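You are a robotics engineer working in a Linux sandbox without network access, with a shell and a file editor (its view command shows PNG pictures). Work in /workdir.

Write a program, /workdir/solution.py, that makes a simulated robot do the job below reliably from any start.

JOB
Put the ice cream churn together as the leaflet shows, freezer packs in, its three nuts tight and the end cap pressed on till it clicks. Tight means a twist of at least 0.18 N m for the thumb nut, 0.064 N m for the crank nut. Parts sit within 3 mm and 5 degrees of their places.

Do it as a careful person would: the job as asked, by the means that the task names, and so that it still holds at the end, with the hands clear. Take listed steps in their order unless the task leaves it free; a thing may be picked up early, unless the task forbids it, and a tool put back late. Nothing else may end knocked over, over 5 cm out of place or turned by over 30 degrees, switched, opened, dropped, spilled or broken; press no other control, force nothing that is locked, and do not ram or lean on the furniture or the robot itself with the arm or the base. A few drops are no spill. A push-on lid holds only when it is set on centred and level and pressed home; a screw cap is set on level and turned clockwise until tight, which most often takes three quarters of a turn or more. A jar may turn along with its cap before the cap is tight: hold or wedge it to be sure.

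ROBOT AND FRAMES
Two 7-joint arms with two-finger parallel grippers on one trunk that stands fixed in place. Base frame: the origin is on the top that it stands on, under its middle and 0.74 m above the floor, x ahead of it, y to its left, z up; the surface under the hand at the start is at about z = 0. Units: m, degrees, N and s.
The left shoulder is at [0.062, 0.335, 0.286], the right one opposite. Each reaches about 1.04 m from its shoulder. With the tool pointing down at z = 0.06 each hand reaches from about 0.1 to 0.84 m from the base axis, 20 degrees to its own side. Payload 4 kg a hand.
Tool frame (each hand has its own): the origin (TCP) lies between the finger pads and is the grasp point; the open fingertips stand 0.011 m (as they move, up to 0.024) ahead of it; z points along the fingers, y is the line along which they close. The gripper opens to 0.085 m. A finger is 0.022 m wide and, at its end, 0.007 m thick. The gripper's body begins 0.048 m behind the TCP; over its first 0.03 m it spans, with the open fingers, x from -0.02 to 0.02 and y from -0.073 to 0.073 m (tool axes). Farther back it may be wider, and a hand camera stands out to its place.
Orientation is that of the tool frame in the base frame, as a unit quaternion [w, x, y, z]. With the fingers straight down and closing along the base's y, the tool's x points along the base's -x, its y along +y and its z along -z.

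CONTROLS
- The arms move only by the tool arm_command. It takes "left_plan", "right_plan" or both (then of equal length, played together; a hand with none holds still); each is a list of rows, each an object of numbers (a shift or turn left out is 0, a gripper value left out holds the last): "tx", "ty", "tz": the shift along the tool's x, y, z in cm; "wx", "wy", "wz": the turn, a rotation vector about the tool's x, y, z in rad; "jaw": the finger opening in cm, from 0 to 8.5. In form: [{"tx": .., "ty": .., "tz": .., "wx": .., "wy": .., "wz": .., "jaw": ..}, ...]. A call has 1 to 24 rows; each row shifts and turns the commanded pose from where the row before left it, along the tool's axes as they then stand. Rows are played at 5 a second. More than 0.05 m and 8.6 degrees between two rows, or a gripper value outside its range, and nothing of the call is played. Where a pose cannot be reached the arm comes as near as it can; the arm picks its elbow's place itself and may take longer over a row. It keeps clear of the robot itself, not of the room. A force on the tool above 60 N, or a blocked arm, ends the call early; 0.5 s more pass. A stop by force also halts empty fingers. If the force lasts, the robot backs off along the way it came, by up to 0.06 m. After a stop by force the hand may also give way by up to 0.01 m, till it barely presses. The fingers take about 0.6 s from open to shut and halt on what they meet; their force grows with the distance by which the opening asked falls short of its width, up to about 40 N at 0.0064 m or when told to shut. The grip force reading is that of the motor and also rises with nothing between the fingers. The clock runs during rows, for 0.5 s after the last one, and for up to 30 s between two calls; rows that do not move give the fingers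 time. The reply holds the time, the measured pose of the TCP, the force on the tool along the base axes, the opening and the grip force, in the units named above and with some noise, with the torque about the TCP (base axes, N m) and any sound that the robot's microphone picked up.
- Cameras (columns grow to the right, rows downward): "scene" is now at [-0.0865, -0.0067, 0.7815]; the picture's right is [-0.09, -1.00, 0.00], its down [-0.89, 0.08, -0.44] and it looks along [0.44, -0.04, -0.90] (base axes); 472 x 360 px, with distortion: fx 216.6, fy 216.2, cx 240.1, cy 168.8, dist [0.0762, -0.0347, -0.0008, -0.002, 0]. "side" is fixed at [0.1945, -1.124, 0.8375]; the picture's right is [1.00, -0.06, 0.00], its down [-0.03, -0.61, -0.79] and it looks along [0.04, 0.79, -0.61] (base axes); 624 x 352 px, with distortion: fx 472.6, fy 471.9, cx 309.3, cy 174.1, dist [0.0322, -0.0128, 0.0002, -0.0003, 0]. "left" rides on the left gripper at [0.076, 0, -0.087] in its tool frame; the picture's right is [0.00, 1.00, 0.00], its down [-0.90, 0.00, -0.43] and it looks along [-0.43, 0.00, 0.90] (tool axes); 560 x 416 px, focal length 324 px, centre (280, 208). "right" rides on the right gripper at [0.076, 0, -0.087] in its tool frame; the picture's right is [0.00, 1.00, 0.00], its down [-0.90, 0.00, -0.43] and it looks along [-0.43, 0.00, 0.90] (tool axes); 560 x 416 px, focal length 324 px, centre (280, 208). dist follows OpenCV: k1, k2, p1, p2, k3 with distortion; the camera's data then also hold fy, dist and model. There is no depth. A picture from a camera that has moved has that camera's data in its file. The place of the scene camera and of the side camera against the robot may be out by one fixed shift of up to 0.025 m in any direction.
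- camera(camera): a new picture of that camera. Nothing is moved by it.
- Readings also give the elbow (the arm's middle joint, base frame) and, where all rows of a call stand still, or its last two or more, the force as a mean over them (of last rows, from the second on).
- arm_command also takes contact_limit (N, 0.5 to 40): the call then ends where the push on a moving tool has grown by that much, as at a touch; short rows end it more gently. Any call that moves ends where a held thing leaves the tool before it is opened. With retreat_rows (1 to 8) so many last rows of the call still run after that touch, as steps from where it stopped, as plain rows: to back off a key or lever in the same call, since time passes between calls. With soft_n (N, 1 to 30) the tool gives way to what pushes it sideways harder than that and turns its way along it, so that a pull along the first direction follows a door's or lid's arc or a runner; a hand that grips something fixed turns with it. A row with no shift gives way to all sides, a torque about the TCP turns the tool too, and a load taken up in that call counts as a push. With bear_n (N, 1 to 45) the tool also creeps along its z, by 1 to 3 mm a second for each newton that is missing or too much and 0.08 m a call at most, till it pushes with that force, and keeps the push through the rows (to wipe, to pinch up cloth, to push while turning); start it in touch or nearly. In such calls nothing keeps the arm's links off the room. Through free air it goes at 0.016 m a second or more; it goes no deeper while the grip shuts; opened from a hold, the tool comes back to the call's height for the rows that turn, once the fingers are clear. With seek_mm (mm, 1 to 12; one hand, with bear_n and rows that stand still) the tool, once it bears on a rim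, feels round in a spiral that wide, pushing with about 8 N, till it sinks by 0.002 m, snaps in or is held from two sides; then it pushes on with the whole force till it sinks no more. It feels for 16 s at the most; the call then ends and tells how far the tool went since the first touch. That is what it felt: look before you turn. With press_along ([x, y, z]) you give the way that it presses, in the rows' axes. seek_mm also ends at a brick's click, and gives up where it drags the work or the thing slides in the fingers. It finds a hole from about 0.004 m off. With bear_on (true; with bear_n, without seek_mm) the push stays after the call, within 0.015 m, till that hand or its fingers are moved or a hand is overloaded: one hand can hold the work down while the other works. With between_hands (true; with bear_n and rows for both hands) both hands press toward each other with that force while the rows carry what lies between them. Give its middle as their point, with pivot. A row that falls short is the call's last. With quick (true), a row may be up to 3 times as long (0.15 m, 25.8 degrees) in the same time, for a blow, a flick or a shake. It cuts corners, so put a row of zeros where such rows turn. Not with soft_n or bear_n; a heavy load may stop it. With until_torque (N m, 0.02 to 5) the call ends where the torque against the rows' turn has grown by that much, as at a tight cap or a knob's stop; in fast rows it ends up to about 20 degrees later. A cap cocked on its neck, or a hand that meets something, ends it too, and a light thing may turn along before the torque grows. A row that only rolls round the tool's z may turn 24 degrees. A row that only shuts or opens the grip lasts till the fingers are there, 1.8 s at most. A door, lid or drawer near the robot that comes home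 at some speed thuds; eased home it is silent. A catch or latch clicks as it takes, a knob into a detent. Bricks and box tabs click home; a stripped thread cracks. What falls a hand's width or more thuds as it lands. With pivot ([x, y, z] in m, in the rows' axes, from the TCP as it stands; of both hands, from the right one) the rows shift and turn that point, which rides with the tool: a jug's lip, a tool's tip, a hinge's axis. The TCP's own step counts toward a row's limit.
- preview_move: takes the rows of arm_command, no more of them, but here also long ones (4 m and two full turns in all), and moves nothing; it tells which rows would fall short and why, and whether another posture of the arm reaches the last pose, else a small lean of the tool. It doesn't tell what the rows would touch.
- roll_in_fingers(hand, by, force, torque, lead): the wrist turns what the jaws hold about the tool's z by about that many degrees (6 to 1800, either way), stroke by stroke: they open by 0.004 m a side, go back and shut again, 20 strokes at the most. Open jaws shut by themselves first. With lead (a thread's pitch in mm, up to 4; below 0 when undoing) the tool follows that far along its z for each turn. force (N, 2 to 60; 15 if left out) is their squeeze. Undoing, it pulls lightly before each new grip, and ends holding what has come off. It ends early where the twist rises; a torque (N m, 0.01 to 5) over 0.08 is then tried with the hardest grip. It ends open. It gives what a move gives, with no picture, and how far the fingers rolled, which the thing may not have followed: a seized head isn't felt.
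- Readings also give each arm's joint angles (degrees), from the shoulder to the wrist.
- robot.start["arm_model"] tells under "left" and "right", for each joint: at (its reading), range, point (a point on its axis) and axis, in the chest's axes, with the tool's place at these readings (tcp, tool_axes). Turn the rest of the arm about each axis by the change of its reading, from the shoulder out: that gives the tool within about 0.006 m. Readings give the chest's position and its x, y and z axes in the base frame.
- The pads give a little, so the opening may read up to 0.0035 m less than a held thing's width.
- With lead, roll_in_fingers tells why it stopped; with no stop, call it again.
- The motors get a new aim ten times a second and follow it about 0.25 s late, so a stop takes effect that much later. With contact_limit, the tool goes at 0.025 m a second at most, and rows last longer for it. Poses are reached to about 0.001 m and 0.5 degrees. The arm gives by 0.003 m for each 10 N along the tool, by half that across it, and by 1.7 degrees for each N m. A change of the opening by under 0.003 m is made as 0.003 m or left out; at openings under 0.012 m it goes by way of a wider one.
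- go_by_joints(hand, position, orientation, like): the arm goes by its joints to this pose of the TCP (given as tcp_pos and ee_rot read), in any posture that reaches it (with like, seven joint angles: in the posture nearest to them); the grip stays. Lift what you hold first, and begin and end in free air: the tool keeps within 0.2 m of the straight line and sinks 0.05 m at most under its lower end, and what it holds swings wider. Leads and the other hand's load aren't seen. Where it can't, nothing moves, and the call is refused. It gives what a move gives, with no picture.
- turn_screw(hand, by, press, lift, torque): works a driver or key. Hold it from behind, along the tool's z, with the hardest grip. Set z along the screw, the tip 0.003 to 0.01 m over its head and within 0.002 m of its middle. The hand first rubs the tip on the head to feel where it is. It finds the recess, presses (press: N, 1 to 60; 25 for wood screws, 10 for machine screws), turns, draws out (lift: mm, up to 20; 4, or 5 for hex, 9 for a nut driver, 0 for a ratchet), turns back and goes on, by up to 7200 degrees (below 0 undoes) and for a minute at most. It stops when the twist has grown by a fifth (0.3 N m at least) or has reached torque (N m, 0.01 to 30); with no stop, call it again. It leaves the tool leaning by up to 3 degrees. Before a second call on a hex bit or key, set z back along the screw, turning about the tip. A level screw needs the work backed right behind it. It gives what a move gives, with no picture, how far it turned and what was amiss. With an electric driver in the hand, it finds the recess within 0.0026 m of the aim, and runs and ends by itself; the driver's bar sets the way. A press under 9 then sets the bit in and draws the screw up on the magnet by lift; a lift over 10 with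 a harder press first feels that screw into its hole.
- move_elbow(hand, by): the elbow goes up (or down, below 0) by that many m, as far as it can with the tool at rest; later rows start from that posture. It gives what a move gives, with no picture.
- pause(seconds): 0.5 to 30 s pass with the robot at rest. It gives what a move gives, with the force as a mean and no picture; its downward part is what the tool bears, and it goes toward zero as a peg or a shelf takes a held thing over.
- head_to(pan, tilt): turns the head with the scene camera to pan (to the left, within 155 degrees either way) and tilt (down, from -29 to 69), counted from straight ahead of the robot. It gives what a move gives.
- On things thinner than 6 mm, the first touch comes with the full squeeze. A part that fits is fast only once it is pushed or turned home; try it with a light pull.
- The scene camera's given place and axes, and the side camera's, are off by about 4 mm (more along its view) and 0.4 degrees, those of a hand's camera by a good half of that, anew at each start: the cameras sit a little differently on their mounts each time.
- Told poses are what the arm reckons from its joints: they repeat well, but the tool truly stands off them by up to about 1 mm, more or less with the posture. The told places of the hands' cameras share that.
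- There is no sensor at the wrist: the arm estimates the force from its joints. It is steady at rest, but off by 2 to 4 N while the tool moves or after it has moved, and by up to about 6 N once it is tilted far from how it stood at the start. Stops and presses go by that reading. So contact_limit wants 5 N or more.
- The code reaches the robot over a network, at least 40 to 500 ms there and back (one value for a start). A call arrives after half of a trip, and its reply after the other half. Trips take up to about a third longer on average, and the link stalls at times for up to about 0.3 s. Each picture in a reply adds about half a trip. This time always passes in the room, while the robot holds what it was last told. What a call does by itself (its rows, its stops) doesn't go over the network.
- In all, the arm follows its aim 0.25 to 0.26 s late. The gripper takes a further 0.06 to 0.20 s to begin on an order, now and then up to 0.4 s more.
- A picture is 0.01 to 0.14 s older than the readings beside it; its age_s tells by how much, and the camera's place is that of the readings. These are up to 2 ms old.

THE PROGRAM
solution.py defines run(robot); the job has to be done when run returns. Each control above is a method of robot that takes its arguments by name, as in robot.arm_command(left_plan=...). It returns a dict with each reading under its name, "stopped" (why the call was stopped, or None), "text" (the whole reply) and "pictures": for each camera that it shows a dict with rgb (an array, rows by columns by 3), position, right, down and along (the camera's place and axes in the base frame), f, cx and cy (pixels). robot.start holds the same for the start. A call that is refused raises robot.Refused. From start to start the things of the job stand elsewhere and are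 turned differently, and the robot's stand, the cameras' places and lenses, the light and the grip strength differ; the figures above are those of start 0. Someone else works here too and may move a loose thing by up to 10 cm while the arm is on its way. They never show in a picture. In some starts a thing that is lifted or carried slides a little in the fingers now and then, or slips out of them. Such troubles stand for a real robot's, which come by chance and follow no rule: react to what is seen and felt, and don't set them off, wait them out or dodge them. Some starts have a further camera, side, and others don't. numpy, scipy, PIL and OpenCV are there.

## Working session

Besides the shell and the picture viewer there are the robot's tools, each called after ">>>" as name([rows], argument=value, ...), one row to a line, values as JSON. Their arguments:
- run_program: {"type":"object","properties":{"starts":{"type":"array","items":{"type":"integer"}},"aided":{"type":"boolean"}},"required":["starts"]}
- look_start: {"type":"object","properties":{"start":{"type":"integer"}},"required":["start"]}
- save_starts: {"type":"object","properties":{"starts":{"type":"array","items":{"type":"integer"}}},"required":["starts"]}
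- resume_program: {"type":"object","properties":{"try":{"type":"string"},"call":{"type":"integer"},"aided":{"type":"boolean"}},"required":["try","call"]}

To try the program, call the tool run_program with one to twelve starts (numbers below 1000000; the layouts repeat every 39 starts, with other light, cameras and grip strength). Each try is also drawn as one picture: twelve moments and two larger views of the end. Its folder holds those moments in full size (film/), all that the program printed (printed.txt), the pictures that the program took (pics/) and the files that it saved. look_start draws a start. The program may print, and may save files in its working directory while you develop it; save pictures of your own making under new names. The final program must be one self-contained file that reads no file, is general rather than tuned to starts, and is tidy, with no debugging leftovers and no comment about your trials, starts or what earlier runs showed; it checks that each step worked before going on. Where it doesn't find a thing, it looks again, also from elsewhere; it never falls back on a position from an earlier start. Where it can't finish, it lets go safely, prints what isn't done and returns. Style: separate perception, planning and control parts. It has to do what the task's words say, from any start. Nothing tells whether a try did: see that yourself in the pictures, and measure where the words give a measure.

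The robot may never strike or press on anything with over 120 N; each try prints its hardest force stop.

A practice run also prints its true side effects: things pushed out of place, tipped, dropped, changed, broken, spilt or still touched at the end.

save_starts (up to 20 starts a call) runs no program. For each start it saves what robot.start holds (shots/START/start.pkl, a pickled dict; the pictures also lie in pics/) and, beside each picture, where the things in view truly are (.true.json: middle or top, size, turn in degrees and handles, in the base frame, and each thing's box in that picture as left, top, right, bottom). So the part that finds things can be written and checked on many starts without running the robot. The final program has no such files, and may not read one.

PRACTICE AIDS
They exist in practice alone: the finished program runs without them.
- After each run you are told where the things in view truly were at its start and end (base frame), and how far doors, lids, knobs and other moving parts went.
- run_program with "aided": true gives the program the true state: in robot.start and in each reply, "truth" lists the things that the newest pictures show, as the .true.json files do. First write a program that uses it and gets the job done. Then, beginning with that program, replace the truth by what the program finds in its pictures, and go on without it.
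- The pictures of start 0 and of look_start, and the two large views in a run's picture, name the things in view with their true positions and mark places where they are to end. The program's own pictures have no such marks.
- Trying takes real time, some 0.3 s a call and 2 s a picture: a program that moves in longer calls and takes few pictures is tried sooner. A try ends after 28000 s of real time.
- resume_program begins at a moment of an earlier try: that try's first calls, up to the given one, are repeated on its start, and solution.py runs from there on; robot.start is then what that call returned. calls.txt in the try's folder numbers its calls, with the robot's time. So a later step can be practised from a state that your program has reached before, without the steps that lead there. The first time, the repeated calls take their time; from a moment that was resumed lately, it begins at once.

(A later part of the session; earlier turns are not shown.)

```bash
cd /workdir; cat src/70_arm.py src/75_worker.py
```

```text
# ======================================================================================
# Control: moves of one arm
# ======================================================================================

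class Trouble(Exception):
    """A step did not go as planned."""


class Refusal(Trouble):
    """The robot did not take a move on."""


class Failure(Exception):
    """A step went wrong in a way that another try would not mend."""


def poses_between(start, target, pace):
    """Even steps from one pose to another."""
    angle = np.degrees(np.linalg.norm(step_of(inverse(start) @ target)[3:]))
    count = int(max(gap(start, target) / pace, angle / 8)) + 1
    return [blend(start, target, (index + 1) / count) for index in range(count)]


def row_of(start, target):
    step = step_of(inverse(start) @ target) * [100, 100, 100, 1, 1, 1]
    return dict(zip(("tx", "ty", "tz", "wx", "wy", "wz"), step.tolist()))


@dataclass
class Load:
    """A thing in a hand, with its pose in the tool frame."""

    thing: Thing
    hold: Hold
    in_hand: np.ndarray


class Arm:
    """An arm with its hand and its camera."""

    GIVE = 0.3 * MM

    def __init__(self, robot, side):
        self.robot, self.side, self.readings = robot, side, robot.start
        self.sign = 1 if side == "left" else -1
        self.kinematics = Kinematics(robot.start["arm_model"][side], robot.start["chest position"])
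        self.camera = HandCamera(robot.start["pictures"][side], self.pose, self.opening)
        self.parking = shift(0.24, 0.66 * self.sign, 0.38) @ pointing(62 * self.sign)
        self.parking_joints = self.kinematics.solve(self.parking)
        self.load, self.lost, self.heard_click = None, None, False

    @property
    def pose(self):
        w, x, y, z = self.readings[self.side + "_ee_rot"]
        return make_pose(Rotation.from_quat([x, y, z, w]).as_matrix(),
                         self.readings[self.side + "_tcp_pos"])

    @property
    def joints(self):
        return np.array(self.readings[self.side + "_joint angles"])

    @property
    def opening(self):
        return self.readings[self.side + "_width"]

    @property
    def burden(self):
        return self.load and (self.load.thing.kind, self.load.in_hand)

    @property
    def part(self):
        """The pose of the part in the hand."""
        return self.pose @ self.load.in_hand

    def hulls(self, joints=None):
        return self.kinematics.hulls(self.joints if joints is None else joints, self.opening)

    def look(self):
        reply = self.robot.camera(camera=self.side)
        self.listen(reply)
        return self.camera.view(reply["pictures"][self.side], self.opening)

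    def listen(self, reply):
        self.heard_click |= any(sound in reply.get("text", "") for sound in ("snap", "click"))

    def call(self, control, **arguments):
        """Use a control of the robot and keep its readings; returns why it stopped, or None."""
        try:
            self.readings = control(**arguments)
        except self.robot.Refused as refusal:
            raise Refusal(f"the {self.side} arm refused a move: {refusal}") from refusal
        self.listen(self.readings)
        stopped = self.readings["stopped"]
        if self.load and ("left the tool" in (stopped or "")
                          or self.opening < (self.load.hold.width - 3.2) * MM):
            self.load.thing.pose = self.part
            self.lost, self.load = self.load.thing, None
            raise Trouble(f"the {self.lost.kind.name} slipped out of the fingers")
        return stopped

    def play(self, rows, **options):
        """Play rows of any number; returns why they were stopped, or None."""
        for first in range(0, len(rows), 24):
            plan = {self.side + "_plan": rows[first:first + 24]}
            if stopped := self.call(self.robot.arm_command, **plan, **options):
                return stopped
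        return None

    def _line(self, target, pace):
        """Rows for a straight move that eases into its end."""
        poses = [self.pose, *poses_between(self.pose, target, pace)]
        if gap(*poses[-2:]) > 0.012:
            poses[-1:] = [blend(*poses[-2:], share) for share in (0.6, 0.9, 1)]
        return [row_of(a, b) for a, b in zip(poses, poses[1:])]

    def glide(self, target, jaw=None):
        """Move on a straight line through free air."""
        rows = self._line(target, 0.03)
        if jaw is not None:
            rows[0]["jaw"] = jaw * 100
        if stopped := self.play(rows):
            raise Trouble(f"the {self.side} arm was stopped: {stopped}")

    def feel(self, target, pace=0.005):
        """Move gently toward a pose; returns whether something was touched."""
        return bool(self.play(self._line(target, pace), contact_limit=7))

    def set_jaw(self, opening):
        self.play([{"jaw": float(np.clip(opening * 100, 0, 8.5))}])

    def swing_to(self, joints):
        """Move by the joints to a posture."""
        target = self.kinematics.forward(joints)[2]
        x, y, z, w = Rotation.from_matrix(target[:3, :3]).as_quat().tolist()
        stopped = self.call(self.robot.go_by_joints, hand=self.side, like=joints.tolist(),
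                            position=target[:3, 3].tolist(), orientation=[w, x, y, z])
        if stopped or gap(self.pose, target) > 0.02:
            raise Trouble(f"the {self.side} arm was stopped: {stopped or 'it fell short'}")

    def press(self, force, **options):
        """Push straight down with a force, and take most of it off again."""
        down = (-self.pose[2, :3]).tolist()
        self.play([{"tz": 0}] * 10, bear_n=force, press_along=down, **options)
        self.play(self._line(raised(self.pose, 0.8 * self.GIVE * force), 0.003))

    def roll(self, degrees, torque):
        """Turn a nut between the fingers; returns the degrees and whether the torque was reached."""
        stopped = self.call(self.robot.roll_in_fingers, hand=self.side, by=degrees, force=15,
                            torque=torque, lead=float(np.sign(degrees) * THREAD / MM))
        rolled = np.copysign(self.readings.get("fingers rolled", degrees), degrees)
        return rolled, "torque asked for" in (stopped or "")


# ======================================================================================
# Control: looking, travelling, gripping and putting down
# ======================================================================================

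# Where a hand's camera stands for a survey: x, y toward the arm's own side, and the pitch.
STATIONS = ((0.23, 0.10, 15), (0.42, 0.10, 20), (0.44, 0.33, 20), (0.28, 0.30, 5),
            (0.37, 0.53, 18), (0.17, 0.55, 8))
FURTHER_STATIONS = ((0.15, 0.02, 12), (0.33, -0.02, 15), (0.50, 0.22, 15), (0.33, 0.20, 5),
                    (0.47, 0.48, 15), (0.27, 0.46, 0), (0.28, 0.68, 15), (0.08, 0.60, 5))


class Worker:
    """Both arms at the table, with what they know of it."""

    def __init__(self, robot):
        self.arms = [Arm(robot, side) for side in ("left", "right")]
        self.scene = Scene()
        self.planner = Planner(self.scene, self.arms)
        self.other = self.planner.other

    def look(self, arm):
        view = arm.look()
        view.tint = arm.camera.tint
        view.robot = [*MAST, *arm.hulls()[:2], *self.other(arm).hulls(),
                      *hulls_of(*gripper_bodies(view)[0])]
        if arm.load:
            view.robot += hulls_of(arm.load.thing.kind.shape, view.tool @ arm.load.in_hand)
        return view

    def cross(self, arm, target, least):
        """Rise and swing over a target; returns False if that has to be planned anew."""
        route = self.planner.route(arm, target, least)
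        if route is None:
            raise Trouble(f"the {arm.side} arm has no free way")
        start, stops = route
        rise = (arm.kinematics.forward(start)[2] - arm.kinematics.forward(arm.joints)[2])[2, 3]
        if rise > 0.002:
            arm.glide(raised(arm.pose, rise))
        if abs(arm.joints - start).max() > 25:
            return False
        try:
            for joints in stops:
                arm.swing_to(joints)
        except Refusal:
            return False
        return True

    def travel(self, arm, target):
        """Bring the tool to a pose in free air, over whatever is in the way."""
        if not any(self.cross(arm, target, least) for least in (0, 0.03, 0, 0)):
            raise Trouble(f"the {arm.side} arm finds no way")
        if gap(target, arm.pose) > 0.003:
            arm.glide(target)
        if gap(target, arm.pose) > 0.01:
            raise Trouble(f"the {arm.side} arm fell short")

    def park(self, arm):
        if gap(arm.pose, arm.parking) > 0.03:
            self.travel(arm, arm.parking)

    def view_from(self, arm, x, y, pitch, height=0.46):
        """A picture with the hand's camera over a point, or None if it cannot get there."""
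        axes = pointing(bearing(np.array([x, y]) - arm.kinematics.shoulder[:2]), pitch)
        target = shift(*([x, y, height] - apply(axes, arm.camera.mount[:3, 3]))) @ axes
        if self.planner.route(arm, target) is None:
            return None
        self.travel(arm, target)
        if arm.opening < 0.08 and not arm.load:
            arm.set_jaw(0.085)
        return self.look(arm)

    def survey(self, stations):
        """Pictures of the whole table from above, taken by one hand after the other."""
        views = []
        for arm in self.arms:
            self.park(self.other(arm))
            own = [view for x, y, pitch in stations[::arm.sign]
                   if (view := self.view_from(arm, x, y * arm.sign, pitch))]
            if arm.camera.tint is None:
                arm.camera.tint = table_tint(own)
            for view in own:
                view.tint = arm.camera.tint
            views += own
        return views

    def overlook(self, arm, point):
        """Pictures of the surroundings of a point, from above and from several sides."""
        views = []
        for angle in range(0, 360, 90):
            x, y, _ = point + 0.09 * heading_vector(angle)
            if view := self.view_from(arm, x, y, 18, 0.42):
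                views.append(view)
        return views

    def take_stock(self):
        """Find the table and all things on it."""
        views = self.survey(STATIONS)
        self.scene.outline_table(views)
        self.scene.stock(views)
        if any(len(self.scene.all_of(kind)) < kind.count for kind in SEARCH_ORDER):
            self.scene.stock(views + self.survey(FURTHER_STATIONS))

    def search(self, kind, arm=None, near=None):
        """Look for a missing thing: round a point if one is given, and then everywhere."""
        if arm and (views := self.overlook(arm, near)):
            thing = self.scene.find(kind, views, near, 0.25)
            if thing and thing.score >= Scene.SURE:
                self.scene.things.append(thing)
                return
        views = []
        for stations, least in ((STATIONS, 0.6), (FURTHER_STATIONS, Scene.LIKELY)):
            views += self.survey(stations)
            thing = self.scene.find(kind, views)
            if thing and thing.score >= least:
                self.scene.things.append(thing)
                return
        raise Trouble(f"the {kind.name} is nowhere to be seen")

    def side_view(self, arm, thing):
        """A picture of a thing from another direction than the hand now sees it."""
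        space = self.planner.space(arm, posture=self.other(arm).joints)
        start = arm.pose
        for angle, axis in itertools.product((25, -25, 15, -15), "xy"):
            pivot = make_pose(start[:3, :3], thing.middle)
            pose = pivot @ turn(axis, angle) @ inverse(pivot) @ raised(start, 0.03)
            path = [arm.kinematics.solve(blend(start, pose, share)) for share in (0.3, 0.6, 1)]
            if all(joints is not None for joints in path) and space.passable(
                    arm.kinematics, path, arm.opening, None, 0.012):
                arm.glide(pose)
                view = self.look(arm)
                arm.glide(start)
                return [view]
        return []

    def inspect(self, arm, thing):
        """Measure a thing from close by; one that is not there counts as lost."""
        views, before = [self.look(arm)], thing.pose
        seen = self.scene.update(thing, views)
        plain = tilt_of(thing.pose) < 1 and self.scene.is_level(
            thing.middle, np.hypot(*thing.kind.shape.high[:2]) + 0.004)
        if not seen or not (plain or gap(before, thing.pose) < 1.5 * MM):
            views += self.side_view(arm, thing)
            thing.pose = before if tilt_of(before) > 10 else thing.pose
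            seen = self.scene.update(thing, views)
        if not seen:
            self.scene.things.remove(thing)
            self.scene.ghosts.append(thing)
            arm.lost = thing
            raise Trouble(f"the {thing.kind.name} is not where it was")

    def approach(self, things, seat):
        """Bring a hand over one of some things and check it from there; returns the transfer."""
        steady = 0
        for attempt in range(6):
            transfer = self.planner.transfer(things, seat)
            if transfer is None:
                raise Trouble(f"the {seat.kind.name} cannot be gripped where it lies")
            pick, arm, things = transfer.pick, transfer.pick.arm, [transfer.thing]
            step = step_of(inverse(arm.pose) @ pick.standoff)
            if attempt and np.linalg.norm(step[:3]) < 0.02 and np.linalg.norm(step[3:]) < 0.6:
                return transfer
            self.park(self.other(arm))
            if abs(arm.opening - pick.opening) > 0.02:
                arm.set_jaw(pick.opening)
            with self.on_trial(arm, pick.tool):
                self.travel(arm, pick.standoff)
            if steady == 2:
                return transfer
            before = transfer.thing.middle
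            self.inspect(arm, transfer.thing)
            steady = (steady + 1) * (np.linalg.norm(transfer.thing.middle - before) < 3 * MM)
        raise Trouble(f"the {seat.kind.name} is hard to make out")

    @contextmanager
    def on_trial(self, arm, tool):
        """A pose of the tool that leads to trouble is avoided afterwards."""
        try:
            yield
        except Trouble:
            if not arm.lost:
                self.planner.avoid(arm, tool)
            raise

    def close_on(self, pick):
        """Move in from the standoff and shut the fingers; backs out if the part is not met."""
        arm = pick.arm
        arm.glide(pick.standoff, jaw=pick.opening)
        if not arm.feel(pick.tool @ shift(z=-0.015)):
            arm.feel(pick.tool, 0.003)
        if gap(arm.pose, pick.tool) < 2.5 * MM:
            arm.set_jaw(0)
            if abs(arm.opening / MM + 0.4 - pick.hold.width) < 2.5:
                return
            arm.set_jaw(pick.opening)
        arm.glide(pick.standoff)
        raise Trouble(f"the {arm.side} hand missed its grip")

    def grip(self, thing, pick):
        arm = pick.arm
        with self.on_trial(arm, pick.tool):
            self.close_on(pick)
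        in_hand = inverse(arm.pose) @ pick.part
        off_centre = apply(in_hand, np.array(pick.hold.point) * MM)[1]
        arm.load = Load(thing, pick.hold, shift(y=-off_centre) @ in_hand)
        self.scene.things.remove(thing)

    def check_load(self, arm, view):
        """Measure how a part sits in the hand; one that has swung far needs a new plan."""
        load = arm.load
        near = [thing.body for thing in self.scene.things if gap(thing.pose, view.tool) < 0.3]
        believed = view.tool @ load.in_hand
        fit = fit_in_hand(load.thing.kind, load.hold, believed, view, near)
        load.in_hand = inverse(view.tool) @ fit.pose
        if tilt_of(inverse(believed) @ fit.pose) > 20:
            raise Trouble(f"the {load.thing.kind.name} sits askew in the hand")
        return fit

    def let_go(self, arm, pose):
        """Open the fingers on a part that is then at a pose."""
        load, arm.load = arm.load, None
        load.thing.pose = pose
        self.scene.things.append(load.thing)
        arm.set_jaw((load.hold.width + 7) * MM)

    def put_down(self, arm, goal):
        """Set the part in a hand down on the table."""
        with self.on_trial(arm, goal @ inverse(arm.load.in_hand)):
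            self.travel(arm, raised(goal, 0.04) @ inverse(arm.load.in_hand))
        self.check_load(arm, self.look(arm))
        tool = goal @ inverse(arm.load.in_hand)
        if not arm.feel(raised(tool, 0.008)):
            arm.feel(raised(tool, -4 * MM), 0.002)
        if arm.pose[2, 3] - tool[2, 3] > 5 * MM:
            self.planner.avoid(arm, tool)
            raise Trouble("something is in the way on the table")
        shape = arm.load.thing.kind.shape
        top = apply(goal, shape.corners)[:, 2].max()
        self.let_go(arm, self.scene.settle(shape, goal))
        rise = self.planner.headroom(arm, top + 0.045 - arm.pose[2, 3])
        arm.glide(raised(arm.pose, max(rise, 0.05)))

    def fetch(self, things, seat):
        """Take one of some things so that it can go to a seat; returns the arm and the goal."""
        for _ in range(5):
            transfer = self.approach(things, seat)
            self.grip(transfer.thing, transfer.pick)
            if transfer.goals.final:
                return transfer.pick.arm, transfer.goal
            self.put_down(transfer.pick.arm, transfer.goal)
            things = [transfer.thing]
        raise Trouble(f"the {seat.kind.name} could not be stood up")

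    def recover(self):
        """After trouble: put down what is held, and look for what was lost."""
        for arm in self.arms:
            if arm.load:
                goal = self.planner.spot_for_load(arm)
                if goal is None:
                    raise Trouble(f"there is no room for the {arm.load.thing.kind.name}")
                self.put_down(arm, goal)
            if arm.lost:
                lost, arm.lost = arm.lost, None
                arm.feel(raised(arm.pose, self.planner.headroom(arm, 0.08)))
                self.search(lost.kind, arm, lost.middle * [1, 1, 0])
```

```bash
cd /workdir; cat src/60_grasp.py
```

```text
# ======================================================================================
# Planning: where to grip a part and how to bring it to its place
# ======================================================================================

PITCHES = tuple(side * pitch for pitch in (0, 10, 20, 30, 38, 45, 52, 60, 75, 90, 105, 120, 128, 135,
                                           142, 150, 165, 180) for side in (1, -1))[1:-1]
STANDOFF = 0.07


@lru_cache(maxsize=None)
def grasp_pose(hold, azimuth, pitch):
    """The tool in a part's frame, set so that the pads' lowest corner is at the hold's depth.

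    With a pitch beyond 90 degrees the hand comes from the part's lower end.
    """
    side, point = 1 if pitch >= 0 else -1, np.array(hold.point) * MM
    if abs(pitch) > 90:
        over = shift(*point) @ nudge(np.r_[0, 0, 0, np.pi * heading_vector(azimuth)]) @ shift(*-point)
        return over @ grasp_pose(hold, azimuth, pitch - 180 * side)
    corner = shift(-side * 11 * MM, 0, fingertip(hold.width * MM))
    aside = -side * (11 - abs(pitch) * 19 / 90) * heading_vector(azimuth + 90)
    point = point + (aside - hold.depth * UP) * MM
    return shift(*point) @ pointing(azimuth + 90, pitch) @ inverse(corner)


def squared(thing):
    """A thing's pose, with the y of a round one made level."""
    if thing.kind.turns or tilt_of(thing.pose) < 1:
        return thing.pose
    return thing.pose @ turn("z", bearing(thing.pose[2, :2]))


def crowding(room):
    return (max(0.012 - room, 0) / 0.004) ** 2


def cheapest(options):
    return min(filter(None, options), key=lambda option: option.cost, default=None)


@dataclass
class Pick:
    """A way for an arm to grip a part that lies at a pose."""

    arm: object
    hold: Hold
    pitch: float
    part: np.ndarray
    tool: np.ndarray
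    opening: float = 0.0
    cost: float = 0.0

    @property
    def in_hand(self):
        return inverse(self.tool) @ self.part

    @property
    def final(self):
        return self.hold.slant is not None and abs(self.pitch) <= self.hold.slant

    @property
    def bite(self):
        """How far the pads reach past the point of the hold: downward, and along the fingers."""
        corners = np.array([(x * 11 * MM, 0, fingertip(self.hold.width * MM)) for x in (1, -1)])
        beyond = apply(self.tool, corners) - apply(self.part, np.array(self.hold.point) * MM)
        return np.array([-beyond[:, 2].min(), beyond[0] @ self.tool[:3, 2]])

    @property
    def standoff(self):
        return self.tool @ shift(z=-STANDOFF)


@dataclass
class Goals:
    """Poses to which a part may be brought from rise above; final if they are in the churn.

    The hand has to be free to roll by each of the rolls there. Where the fingers would meet the
    table first, the part may be let fall by up to fall.
    """

    poses: list
    rise: float = 0.05
    final: bool = False
    rolls: tuple = (0,)
    fall: float = 0.0


@dataclass
class Transfer:
    """A pick of a thing and the pose, one of some goals, to which it brings the thing."""

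    thing: Thing
    pick: Pick
    goals: Goals
    goal: np.ndarray
    cost: float


@dataclass
class Seat:
    """The place of a part on the one that carries it; heights are in mm above that place.

    The part meets the first thing at entry, is clear of the churn at clear and is let go at drop.
    yaws are the turns about z that fit, aside is how far the hand stands back to see the seat
    and twist is the torque to which a nut is tightened.
    """

    kind: Kind
    carrier: Kind
    offset: np.ndarray
    entry: float
    clear: float
    yaws: tuple = tuple(range(0, 360, 15))
    drop: float = 0.0
    aside: float = 0.0
    twist: float = 0.0
    parent: Thing = None
    arms: tuple = ()

    @property
    def pose(self):
        return self.parent.pose @ metres(self.offset)

    @property
    def fastened(self):
        return bool(self.twist) or self.kind is CAP

    @property
    def goals(self):
        return Goals([self.pose @ shift(z=self.drop * MM) @ turn("z", yaw) for yaw in self.yaws],
                     (self.clear - self.drop) * MM, True,
                     (0, 45, -45, 90, -90) if self.twist else (0,))

    def nearest(self, pose):
        """The place of release that takes the least turn from a pose of the part."""
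        goals = self.goals.poses
        if self.kind.turns:
            return max(goals, key=lambda goal: goal[:3, 0] @ pose[:3, 0])
        return make_pose(swing(pose[:3, 2], goals[0][:3, 2])[:3, :3] @ pose[:3, :3], goals[0][:3, 3])

    def place(self, pose):
        """Where a part comes to rest that is let go in about a pose."""
        return self.nearest(pose) @ shift(z=-self.drop * MM)

    def height(self, pose):
        return pose[2, 3] - self.pose[2, 3]


class Planner:
    """Chooses arms, grasps and routes in a scene."""

    GOOD = 12

    def __init__(self, scene, arms):
        self.scene, self.arms, self.failures = scene, arms, []

    def other(self, arm):
        return self.arms[arm is self.arms[0]]

    def avoid(self, arm, tool):
        """Make a pose that did not work dearer for an arm."""
        self.failures.append((arm, tool))

    def space(self, arm, focus=None, without=(), posture=None, extra=()):
        """What surrounds an arm, with the other one parked or in a given posture."""
        other = self.other(arm)
        hulls = other.hulls(other.parking_joints if posture is None else posture)
        fixtures = [*MAST, scattered(MAST[1]), arm.hulls()[0], *hulls[:3], *extra,
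                    *(scattered(hull, 40) for hull in hulls[3:])]
        things = [thing for thing in self.scene.things if thing not in without]
        return Space(self.scene, things, fixtures, focus)

    def route(self, arm, target, least=0.0):
        """A way for an arm from where it is now, with a least rise at both ends."""
        space = self.space(arm, posture=self.other(arm).joints)
        router = Router(space, arm.kinematics, arm.opening, arm.burden)
        return router.route(arm.joints, target, least)

    def headroom(self, arm, height):
        """How far an arm can go straight up toward a height over where it is."""
        router = Router(self.space(arm), arm.kinematics, arm.opening, None)
        column = router.rises(arm.joints)
        return min(column[-1][0] - column[0][0], height)

    def reach_cost(self, arm, space, poses):
        """The cost of an arm's postures along straight moves through poses, or None."""
        postures = [arm.kinematics.solve(pose) for pose in poses]
        if any(joints is None for joints in postures) or np.ptp(postures, axis=0).max() > 60:
            return None
        room = min(space.arm_room(arm.kinematics, joints) for joints in postures)
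        if room < 0.008:
            return None
        travel = abs(postures[0] - arm.joints) @ [2, 1, 0, 1, 1, 1, 0.5] / 500
        failures = sum(who is arm and gap(tool, poses[0]) < 0.015
                       and np.trace(tool[:3, :3].T @ poses[0][:3, :3]) > 2.92
                       for who, tool in self.failures)
        strain = max(map(arm.kinematics.strain, postures))
        return 2 * strain + crowding(room / 3) + travel + 7 * failures if failures < 3 else None

    def picks(self, thing, arms, final):
        """The ways to grip a thing, cheapest first; with final, only those fit for assembly."""
        part, picks = squared(thing), []
        own = apply(part, thing.kind.shape.fine)
        for arm in arms:
            space = self.space(arm, apply(part, np.array(thing.kind.holds[0].point) * MM), [thing])
            for hold in thing.kind.holds:
                lever = part[:2, :3] @ (np.array(hold.point) * MM - thing.kind.shape.centre)
                sag = (thing.kind is PACK) * np.linalg.norm(lever) / 0.008
                is_round = not (thing.kind.turns or any(hold.point[:2]))
                for azimuth, pitch in itertools.product(hold.azimuths, PITCHES):
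                    spin = (azimuth - 90) * is_round
                    spun = part @ turn("z", spin)
                    pick = Pick(arm, hold, pitch, spun, spun @ grasp_pose(hold, azimuth - spin, pitch))
                    if (pick.final or not final) and self._make_room(pick, space, own):
                        pick.cost += sag
                        picks.append(pick)
        return sorted(picks, key=lambda pick: pick.cost)

    def _make_room(self, pick, space, own):
        """Raise a pick clear of the floor and choose its opening; False if it cannot be made."""
        hold, slope = pick.hold, 180 - tilt_of(pick.tool)
        if slope > 62 or abs(pick.tool[2, 1]) > 0.45:
            return False
        cost = self.reach_cost(pick.arm, space, [pick.tool, pick.standoff, raised(pick.tool, 0.06)])
        if cost is None:
            return False
        shut, wide = (hand_solid(round(hold.width + extra)) for extra in (0, 14))
        lift = max(1.2 * MM - min(space.floor_room(hand, pick.tool) for hand in (shut, wide)), 0)
        pick.tool = raised(pick.tool, lift)
        if (pick.bite < [2 * MM, 0.5 * MM]).any():
            return False
        way = [pick.tool @ shift(z=-back) for back in (0, 0.02, 0.045, STANDOFF)]
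        options = []
        for extra in (14, 8):
            opening = (hold.width + extra) * MM
            room = min(space.hand_room(pose, opening) for pose in [*way, raised(pick.tool, 0.04)])
            options.append((crowding(room) + (extra < 10), room, opening))
            if room > 0.008:
                break
        crowd, room, pick.opening = min(options)
        pick.cost = cost + crowd + min(lift / (2.5 * MM), 3) + min(abs(pick.pitch), 90) / 12 + (slope / 40) ** 2
        return room > 1.5 * MM and hand_solid(round(hold.width + 8)).distance(pick.tool, own) > 0

    def best_goal(self, arm, space, in_hand, width, goals):
        """The cheapest of the goals for a held part, as (cost, pose), or None."""
        options = []
        for index, goal in enumerate(goals.poses):
            tool = goal @ inverse(in_hand)
            if tilt_of(tool) > 115:
                cost = self.reach_cost(arm, space, [tool, raised(tool, goals.rise)])
                if cost is not None:
                    roll = abs(arm.kinematics.solve(tool)[6]) + max(goals.rolls)
                    options.append((cost + max(roll - 160, 0) / 10, index, tool))
        best = None
        for cost, index, tool in sorted(options):
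            if best and cost > best[0]:
                break
            fall = max(0.5 * MM - space.floor_room(hand_solid(round(width / MM)), tool), 0)
            if fall > goals.fall:
                continue
            tool = raised(tool, fall)
            low = min(space.hand_room(tool @ turn("z", roll), width + 7 * MM) for roll in goals.rolls)
            high = min(space.hand_room(raised(tool, up), width + 7 * MM) for up in (0.008, 0.025, 0.05))
            cost += crowding(high) / 2 + fall / MM
            if min(low, high) > 1.2 * MM and (not best or cost < best[0]):
                best = cost, raised(goals.poses[index], fall)
        return best

    def _best_transfer(self, thing, picks, goals):
        focus = apply(goals.poses[0], np.array(thing.kind.holds[0].point) * MM)
        spaces = {arm: self.space(arm, focus, [thing]) for arm in self.arms}
        best = None
        for pick in picks:
            if best and pick.cost > best.cost - 1:
                break
            found = self.best_goal(pick.arm, spaces[pick.arm], pick.in_hand, pick.hold.width * MM,
                                   goals)
            if found and (not best or pick.cost + found[0] < best.cost):
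                best = Transfer(thing, pick, goals, found[1], pick.cost + found[0])
        return best

    def finishers(self, seat):
        """The arms that could fit a part into its seat."""
        hold = seat.kind.holds[0]
        focus = apply(seat.pose, np.array(hold.point) * MM)
        grasps = [inverse(grasp_pose(hold, hold.azimuths[0], pitch))
                  for pitch in PITCHES if abs(pitch) <= hold.slant]
        spaces = {arm: self.space(arm, focus) for arm in seat.arms or self.arms}
        return tuple(arm for arm, space in spaces.items() if any(
            self.best_goal(arm, space, grasp, hold.width * MM, seat.goals) for grasp in grasps))

    def direct(self, thing, seat):
        """The best transfer of a thing straight to its seat, or None."""
        return self._best_transfer(thing, self.picks(thing, seat.arms, True), seat.goals)

    def free_spots(self, thing, givers, takers):
        """Level places with room for a thing, in easy reach of a giving and of a taking arm."""
        scene, radius = self.scene, thing.kind.shape.radius
        points = self.space(self.arms[0], without=[thing]).points
        tree = cKDTree(points[points[:, 2] < 0.2, :2])
        spots = []
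        for x, y in itertools.product(np.arange(0.13, 0.56, 0.02), np.arange(-0.7, 0.71, 0.02)):
            spot = np.array([x, y, 0])
            room = tree.query(spot[:2])[0] - radius
            if room > 0.025 and scene.on_table(spot, radius + 0.05) and scene.is_level(
                    spot, radius + 0.015):
                strain = sum(min(max(abs(np.hypot(*(spot - arm.kinematics.shoulder)[:2]) - 0.46)
                                     - 0.16, 0) for arm in arms) for arms in (givers, takers))
                cost = 40 * max(0.09 - room, 0) + 2 * np.linalg.norm(spot - thing.middle)
                cost += not scene.on_table(spot, 0.14)
                spots.append((cost + 30 * strain, spot + scene.floor(spot) * UP))
        kept = []
        for _, spot in sorted(spots, key=lambda spot: spot[0]):
            if all(np.linalg.norm(spot - other) > 0.06 for other in kept):
                kept.append(spot)
        return kept[:14]

    @staticmethod
    def goals_at(kind, spot, rest, yaws=range(0, 360, 20), fall=6 * MM):
        """The poses of a part that rests on a spot; a symmetric one may lie either side up."""
        rests = [rest] + [rest @ turn("z", 180)] * bool(kind.turns != 1 and tilt_of(rest) > 1)
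        poses = [centred(kind.shape, turn("z", yaw) @ rest, spot) for rest in rests for yaw in yaws]
        return Goals([set_on(kind.shape, pose, spot[2]) for pose in poses], fall=fall)

    def _afterwards(self, transfer, plan, seat):
        """What a plan gives for a thing once it has been transferred."""
        thing = transfer.thing
        before, thing.pose = thing.pose, self.scene.settle(thing.kind.shape, transfer.goal)
        onward = plan(thing, seat)
        thing.pose = before
        return onward

    def stand_up(self, thing, seat):
        """A transfer to a spot on the table from which a thing can go to its seat, or None."""
        picks = [pick for pick in self.picks(thing, self.arms, False) if abs(pick.pitch) < 65]
        if not picks or thing.kind is SHAFT:
            return None
        options = []
        for spot in self.free_spots(thing, {pick.arm for pick in picks}, seat.arms):
            transfer = self._best_transfer(thing, picks, self.goals_at(thing.kind, spot, np.eye(4)))
            if transfer and (onward := self._afterwards(transfer, self.direct, seat)):
                transfer.cost += onward.cost
                options.append(transfer)
                if len(options) > 2 or transfer.cost < picks[0].cost + 7:
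                    break
        return cheapest(options)

    def lay_down(self, thing, seat):
        """A transfer that lays a thing where it can be taken up better, or None."""
        picks = self.picks(thing, self.arms, False)
        if not picks:
            return None
        rest, axis = ON_END, thing.pose[:3, 2]
        if abs(axis[2]) < 0.98:
            rest = swing(axis, unit(axis * [1, 1, 0])) @ make_pose(squared(thing)[:3, :3], 0)
        plan = self.direct if thing.kind is SHAFT else self.stand_up
        for spot in self.free_spots(thing, {pick.arm for pick in picks}, self.arms)[:5]:
            options = [self._best_transfer(thing, picks, self.goals_at(
                thing.kind, spot, rest, (yaw, yaw + 20, yaw + 40))) for yaw in range(0, 360, 60)]
            for transfer in sorted(filter(None, options), key=lambda option: option.cost):
                if self._afterwards(transfer, plan, seat):
                    return transfer
        return None

    def _choose(self, things, seat):
        direct = cheapest(self.direct(thing, seat) for thing in things)
        if direct and direct.cost < self.GOOD:
            return direct
        return (cheapest([direct, *(self.stand_up(thing, seat) for thing in things)])
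                or cheapest(self.lay_down(thing, seat) for thing in things))

    def _has_routes(self, transfer):
        """Whether the arm can get to all ends of a transfer; one that is shut in is avoided."""
        pick, arm = transfer.pick, transfer.pick.arm
        empty = Router(self.space(arm), arm.kinematics, pick.opening, None)
        laden = Router(self.space(arm, without=[transfer.thing]), arm.kinematics,
                       pick.hold.width * MM, (transfer.thing.kind, pick.in_hand))
        goal = transfer.goal @ inverse(pick.in_hand)
        for router, tool, start in ((empty, pick.tool, pick.standoff), (laden, pick.tool, pick.tool),
                                    (laden, goal, raised(goal, transfer.goals.rise))):
            joints = arm.kinematics.solve(start)
            if joints is None or not router.climb(router.rises(joints), 0.002):
                self.avoid(arm, tool)
                return False
        return True

    def transfer(self, things, seat):
        """The next move for one of some things: to the seat or else to a better spot; or None."""
        for _ in range(8):
            transfer = self._choose(things, seat)
            if transfer is None or self._has_routes(transfer):
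                return transfer
        return None

    def spot_for_load(self, arm):
        """A pose on the table in which an arm can leave what it holds, or None."""
        load = arm.load
        thing = Thing(load.thing.kind, arm.part)
        rests = [np.eye(4)] * (thing.kind is not SHAFT) + [ON_SIDE, ON_END, ON_SIDE.T, ON_END.T]
        spots = self.free_spots(thing, [arm], [arm])[:6]
        for fall, rest, spot in itertools.product((2 * MM, 7 * MM, 20 * MM), rests, spots):
            goals = self.goals_at(thing.kind, spot, rest, fall=fall)
            if found := self.best_goal(arm, self.space(arm, spot), load.in_hand,
                                       load.hold.width * MM, goals):
                return found[1]
        return None

    def steadying(self, turner, crank):
        """How the other arm can hold the grip of a crank at a pose while one arm turns its nut."""
        holder, hold = self.other(turner), GRIP.holds[0]
        heading = bearing(crank[:3, 3] - turner.kinematics.shoulder)
        turning = shift(*crank[:3, 3] + 0.035 * UP) @ pointing(heading)
        strain = self.reach_cost(turner, self.space(turner), [turning, raised(turning, 0.08)])
        if strain is None:
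            return None
        posture = turner.kinematics.solve(turning)
        hand = thinned(np.concatenate([scattered(hull, 60) for hull in hand_hulls(0.04)]), 0.015)
        swept = np.concatenate([apply(turning @ turn("z", roll), hand) for roll in range(0, 360, 12)])
        grip = crank @ metres(CRANK_PIN @ shift(z=8))
        space = self.space(holder, grip[:3, 3], self.scene.all_of(CRANK, GRIP), posture,
                           [thinned(np.r_[swept, swept + 0.03 * UP], 0.008)])
        picks = []
        for offset, slope, side in itertools.product(range(-45, 46, 15), (55, 65, 75, 85), (1, -1)):
            tool = grip @ grasp_pose(hold, offset + 90 * side, slope * side)
            pick = Pick(holder, hold, slope * side, grip, tool, (hold.width + 14) * MM)
            cost = self.reach_cost(holder, space, [tool, pick.standoff, raised(pick.standoff, 0.06)])
            room = cost is not None and min(space.hand_room(pose, pick.opening)
                                            for pose in (tool, pick.standoff))
            if room > 0.008:
                pick.cost = strain + cost + crowding(room / 2) + (offset / 30) ** 2
                picks.append(pick)
        return cheapest(picks)

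    def crank_costs(self, hub, yaws):
        """For turns of a crank about its hub, the cost of holding it while its nut is tightened."""
        holds = [cheapest(self.steadying(arm, hub @ turn("z", yaw)) for arm in self.arms)
                 for yaw in yaws]
        return {yaw: hold.cost if hold else np.inf for yaw, hold in zip(yaws, holds)}
```

```bash
cd /workdir/dev; cat mk2.sh; (./mk2.sh > ../tmp/mk.txt 2>&1 &) ; sleep 1; echo started
```

```text
#!/bin/bash
# mock on all layouts in two processes
cd /workdir/dev; export OMP_NUM_THREADS=1 OPENBLAS_NUM_THREADS=1
python mock.py "$@" $(seq 0 2 38) > ../tmp/ma.txt 2>&1 &
python mock.py "$@" $(seq 1 2 35) > ../tmp/mb.txt 2>&1; wait
sort -n -s -k1,1 ../tmp/ma.txt ../tmp/mb.txt | cut -c1-260
started
```

```bash
cd /workdir; for r in runs/019_* runs/018_*; do echo "$r: $(awk '/^== step/{st=$3} st==15 && /lower|seek/{print}' $r/log.txt | cut -c1-110 | tr '\n' '|' | cut -c1-420)"; done; cat dev/trace.py | head -150
```

```text
runs/019_start80:   lower True short 1.53 [-0.6 -0.1 1.5][0.1 0.1 0.2]|
runs/019_start81:   lower True short 0.785 [-0.8 0.4 0.8][0.2 -0.3 -0.0]|
runs/019_start84:   lower True short 1.5 [0.3 -0.1 1.5][0.3 -0.0 -0.1]|
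runs/019_start86:   lower True short -1.08 [0.5 0.5 -1.1][0.0 -0.2 0.1]|
runs/019_start88: 
runs/019_start89: 
runs/019_start91:   lower True short 1.4 [-0.3 -0.0 1.4][0.4 -0.1 0.4]|
runs/019_start92:   lower False short 7.8 [0.5 0.9 7.8][-0.2 0.1 -0.2]|  lower False short 9.19 [0.3 0.3 9.2][-0.1 0.0 0.1]|  # 494 arm_ r {'bear_n': 9, 'seek_mm': 3} F [1.1 -0.9 -0.5]  the right tool went since the first touch: [-0.0|  lower False short 2.59 [-0.9 1.7 2.6][1.2 0.3 0.2]|  lower False short 9.05 [-0.1 1.2 9.0][0.3 -0.2 -0.4]|  # 505 arm_ r {'bear_n': 9, 'seek_mm': 6} F [0.6 -0.2 -0.4]  the right tool went since the fir
runs/019_start93:   lower False short 3 [-0.7 -0.2 3.0][-0.4 0.2 -0.2]|  lower False short 6.09 [-0.5 -0.8 6.1][0.3 0.3 -0.2]|  # 428 arm_ l {'bear_n': 9, 'seek_mm': 3} F [1.4 0.2 -1.3]  the left tool went since the first touch: [-0.004|  lower False short 6.22 [-0.3 -0.5 6.2][0.0 -0.0 0.1]|  # 438 arm_ l {'bear_n': 9, 'seek_mm': 6} F [-0.1 -3.0 -1.2]  the left tool went since the first touch: [-0.0|  lower False short 3.32 [-1.6 1.7 
runs/019_start95: 
runs/019_start96:   lower True short 0.592 [-0.6 -0.5 0.6][0.0 -0.0 -0.0]|
runs/019_start98:   lower True short -0.111 [-0.2 -0.4 -0.1][-0.0 -0.3 0.0]|
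runs/018_start39: 
runs/018_start40:   lower True short -1.83 [0.1 0.9 -1.8][0.3 -0.1 0.1]|
runs/018_start43:   lower False short 19.6 [-0.9 0.2 19.6][-0.2 0.2 0.1]|  lower False short 8.97 [-0.5 0.6 9.0][0.2 0.5 0.1]|  # 401 arm_ r {'bear_n': 9, 'seek_mm': 3} F [0.9 0.9 6.6]  the right tool went since the first touch: [-0.001|  lower False short 4.28 [-2.7 0.6 4.3][0.2 0.7 0.2]|  lower False short 7.89 [-0.6 0.9 7.9][0.6 0.5 0.4]|  # 412 arm_ r {'bear_n': 9, 'seek_mm': 6} F [2.0 -1.1 0.3]  the right tool went since the firs
runs/018_start44: 
runs/018_start46:   lower True short -0.161 [-0.2 0.1 -0.2][0.1 0.1 0.1]|
runs/018_start48:   lower True short 0.496 [-1.6 0.0 0.5][-0.2 0.3 0.1]|
runs/018_start51:   lower True short 1.45 [0.5 -0.0 1.5][0.2 -0.1 -0.2]|
runs/018_start55:   lower True short 1.27 [-0.3 0.1 1.3][-0.1 -0.3 -0.2]|
runs/018_start58:   lower True short 0.227 [0.4 0.2 0.2][-0.1 0.1 -0.4]|
runs/018_start60:   lower False short 30.7 [1.1 0.9 30.7][0.3 -0.1 0.1]|  lower True short 0.84 [-0.9 -0.9 0.8][-0.2 0.3 -0.0]|
runs/018_start63:   lower True short 1.39 [0.1 -0.6 1.4][-0.0 0.0 -0.2]|
runs/018_start68:   lower True short 0.856 [-0.6 0.2 0.9][0.2 -0.2 -0.1]|


# ---- development tracing
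import pickle, os, time, traceback, resource, re
np.set_printoptions(precision=2, suppress=True, linewidth=200)
LOG = open('log.txt', 'w'); CALLS = [0]; NV = [0]; T0 = time.time(); SIM = [0]; START = [None]; EVENTS = []
def fmt(a):
    if isinstance(a, (float, np.floating)): return f'{a:.3g}'
    if isinstance(a, np.ndarray): return '[' + ' '.join(f'{x:.1f}' for x in a.ravel()) + ']'
    if isinstance(a, (tuple, list)): return '(' + ' '.join(map(fmt, a)) + ')'
    return str(a)
def note(*a): print(*map(fmt, a), file=LOG, flush=True)
def delta(a, b):
    """b against a: mm in the base frame and degrees"""
    return fmt((b[:3, 3] - a[:3, 3]) / MM) + fmt(np.degrees(Rotation.from_matrix(b[:3, :3] @ a[:3, :3].T).as_rotvec()))
class Traced:
    def __init__(s, r): s._r = r; s.start = r.start; s.Refused = r.Refused
    def __getattr__(s, n):
        f = getattr(s._r, n)
        def g(**k):
            CALLS[0] += 1
            try: r = f(**k)
            except s.Refused as e: note('  REFUSED', n, e); raise
            SIM[0] = r.get('time', SIM[0])
            extra = [l for l in r.get('text', '').split('\n') if l and not l.startswith(('stops so far', 'hardest press', 'left_', 'right_', 'time', 'chest', 'head', 'left joints', 'right joints'))]
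            side = k.get('hand') or ('left' if 'left_plan' in k else 'right')
            if n != 'camera' and (r.get('stopped') or extra) and not (n[0] == 'r' and len(extra) == 2 and k['by'] == 540):
                txt = '|'.join(extra); st = r.get('stopped')
                if st and st in txt: st = ''
                note('  #', CALLS[0], n[:4], side[0], {a: b for a, b in k.items() if 'plan' not in a and a not in ('position', 'orientation', 'like', 'press_along', 'hand')}, 'F', np.array(r[side + '_wrist_force']), st or '', txt[:500])
            return r
        return g
def wrapm(cls, name):
    def deco(f):
        old = getattr(cls, name); setattr(cls, name, lambda self, *a, **k: f(old, self, *a, **k))
    return deco
@wrapm(Worker, 'look')
def _(old, self, arm):
    v = old(self, arm); NV[0] += 1
    pickle.dump(dict(v.__dict__, side=arm.side, things=[(t.kind.name, t.pose) for t in self.scene.things], call=CALLS[0],
                     load=arm.load and (arm.load.thing.kind.name, arm.load.in_hand, arm.load.hold.point)), open(f'v{NV[0]:03d}.pkl', 'wb'))
    return v
@wrapm(Scene, 'stock')
def _(old, self, views):
    old(self, views); note('stock', *[f'{t.kind.name}:{t.score:.2f}' + (f'/{tilt_of(t.pose):.0f}deg' if tilt_of(t.pose) > 2 else '') for t in self.things])
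@wrapm(Scene, 'update')
def _(old, self, thing, views, *a):
    before = thing.pose; r = old(self, thing, views, *a); note('  update', f'v{NV[0]}', thing.kind.name, r, delta(before, thing.pose), 'tilt', tilt_of(thing.pose), 'score', thing.score); return r
@wrapm(Planner, 'transfer')
def _(old, self, things, seat):
    t0 = time.process_time(); t = old(self, things, seat)
    note('  plan', *([t.pick.arm.side, t.thing.middle / MM, 'pitch', t.pick.pitch, 'hold', t.thing.kind.holds.index(t.pick.hold), 'cost', t.cost, 'final' if t.goals.final else f'to {fmt(t.goal[:3, 3] / MM)} tilt {tilt_of(t.goal):.0f}'] if t else ['NONE']), f'{time.process_time() - t0:.1f}s'); return t
@wrapm(Worker, 'grip')
def _(old, self, thing, pick):
    old(self, thing, pick); note('  grip', CALLS[0], 'w', pick.arm.opening / MM, delta(pick.tool, pick.arm.pose))
@wrapm(Worker, 'check_load')
def _(old, self, arm, view):
    before = arm.load.in_hand; f = old(self, arm, view); m = shift(*np.array(arm.load.hold.point) * MM)
    note('  inhand', f'v{NV[0]}', delta(before @ m, arm.load.in_hand @ m), 'sup', f.support, f.count); return f
@wrapm(Job, 'refit')
def _(old, self, arm, view, thing, spread, pose=None):
    f = old(self, arm, view, thing, spread, pose)
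    if pose is None: note('    refit', f'v{NV[0]}', thing.kind.name, delta(thing.pose, f.pose), 'sup', f.support, f.count)
    return f
@wrapm(Job, 'measure')
def _(old, self, arm, seat, thing, lift):
    f = old(self, arm, seat, thing, lift); note('  measure', f'v{NV[0]}', thing.kind.name, delta(seat.place(thing.pose), f.pose), 'sup', f.support, f.count); return f
@wrapm(Job, 'lower')
def _(old, self, arm, seat):
    r = old(self, arm, seat); note('  lower', bool(r), 'short', self.shortfall(arm, seat) / MM, delta(seat.nearest(arm.part), arm.part)); return r
@wrapm(Arm, 'roll')
def _(old, self, *a):
    before = self.pose; r = old(self, *a); note('  roll', r, 'fingers rolled' in self.readings, delta(before, self.pose), 'z', self.pose[2, 3] / MM, 't', SIM[0]); return r
@wrapm(Arm, 'swing_to')
def _(old, self, joints):
    try: old(self, joints)
    except Trouble: note('  swing', self.side, self.joints, joints); raise
@wrapm(Arm, 'press')
def _(old, self, force, **k):
    before = self.pose; r = old(self, force, **k); note("  press", force, self.heard_click, delta(before, self.pose), np.array(self.readings[self.side + "_wrist_force"])); return r
@wrapm(Worker, 'close_on')
def _(old, self, pick):
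    try: old(self, pick)
    finally: note('  close', pick.arm.side, 'w', pick.arm.opening / MM)
@wrapm(Worker, 'search')
def _(old, self, kind, *a, **k):
    old(self, kind, *a, **k); t = self.scene.things[-1]; note('  found', f'v{NV[0]}', t.kind.name, t.middle / MM, 'tilt', tilt_of(t.pose), t.score)
_init = Exception.__init__
def _trouble(self, *a):
    _init(self, *a); note('  TROUBLE', CALLS[0], f'v{NV[0]}', *a); EVENTS.append(str(a[0]))
Trouble.__init__ = Failure.__init__ = _trouble
@wrapm(Job, 'prepared')
def _(old, job, seat):
    note('== step', len(job.churn), seat.kind.name, 'call', CALLS[0], f't {SIM[0]:.0f} real {time.time() - T0:.0f} rss', resource.getrusage(0).ru_maxrss // 1024)
    st = dict(things=[(t.kind.name, t.pose, t.score) for t in job.scene.things], churn=[job.scene.things.index(t) for t in job.churn], clutter=job.scene.clutter, table=job.scene.table,
              arms=[dict(kin=a.kinematics.__dict__, cam=a.camera.__dict__, readings={k: v for k, v in a.readings.items() if k not in ('pictures',)}) for a in job.arms], call=CALLS[0], start=START[0])
    name = f'state{len(job.churn):02d}'
    while os.path.exists(name + '.pkl'): name += 'r'
    pickle.dump(st, open(name + '.pkl', 'wb'))
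    return old(job, seat)
_job_init = Job.__init__
def _make(job, robot):
    if not (robot.start.get('time', 0) > 0 or 'arm_model' not in robot.start):
        START[0] = dict(robot.start, pictures={k: v for k, v in robot.start['pictures'].items() if k in ('left', 'right')}); return _job_init(job, robot)
    st = pickle.load(open(open('/workdir/tmp/resume.txt').read().strip(), 'rb')); K = {k.name: k for k in SEARCH_ORDER}
    robot.start = START[0] = st['start']; _job_init(job, robot)
    job.scene.things += [Thing(K[n], p, s) for n, p, s in st['things']]; job.churn = [job.scene.things[i] for i in st['churn']]
    job.scene.clutter, job.scene.table = st['clutter'], st['table']
    for a, d in zip(job.arms, st['arms']): a.camera.__dict__.update(d['cam']); a.readings = d['readings']
    CALLS[0] = st['call']
Job.__init__ = _make
_run = run
def run(robot):
    try: _run(Traced(robot))
    except Exception as e:
        note(traceback.format_exc()); print('CRASH', repr(e))
    note('== end', CALLS[0], f't {SIM[0]:.0f} real {time.time() - T0:.0f} rss', resource.getrusage(0).ru_maxrss // 1024); print(len(EVENTS), 'troubles')
@wrapm(Job, 'assemble')
def _(old, self):
    try: old(self)
    except (Trouble, Failure): raise
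    except Exception: note(traceback.format_exc()); raise
```

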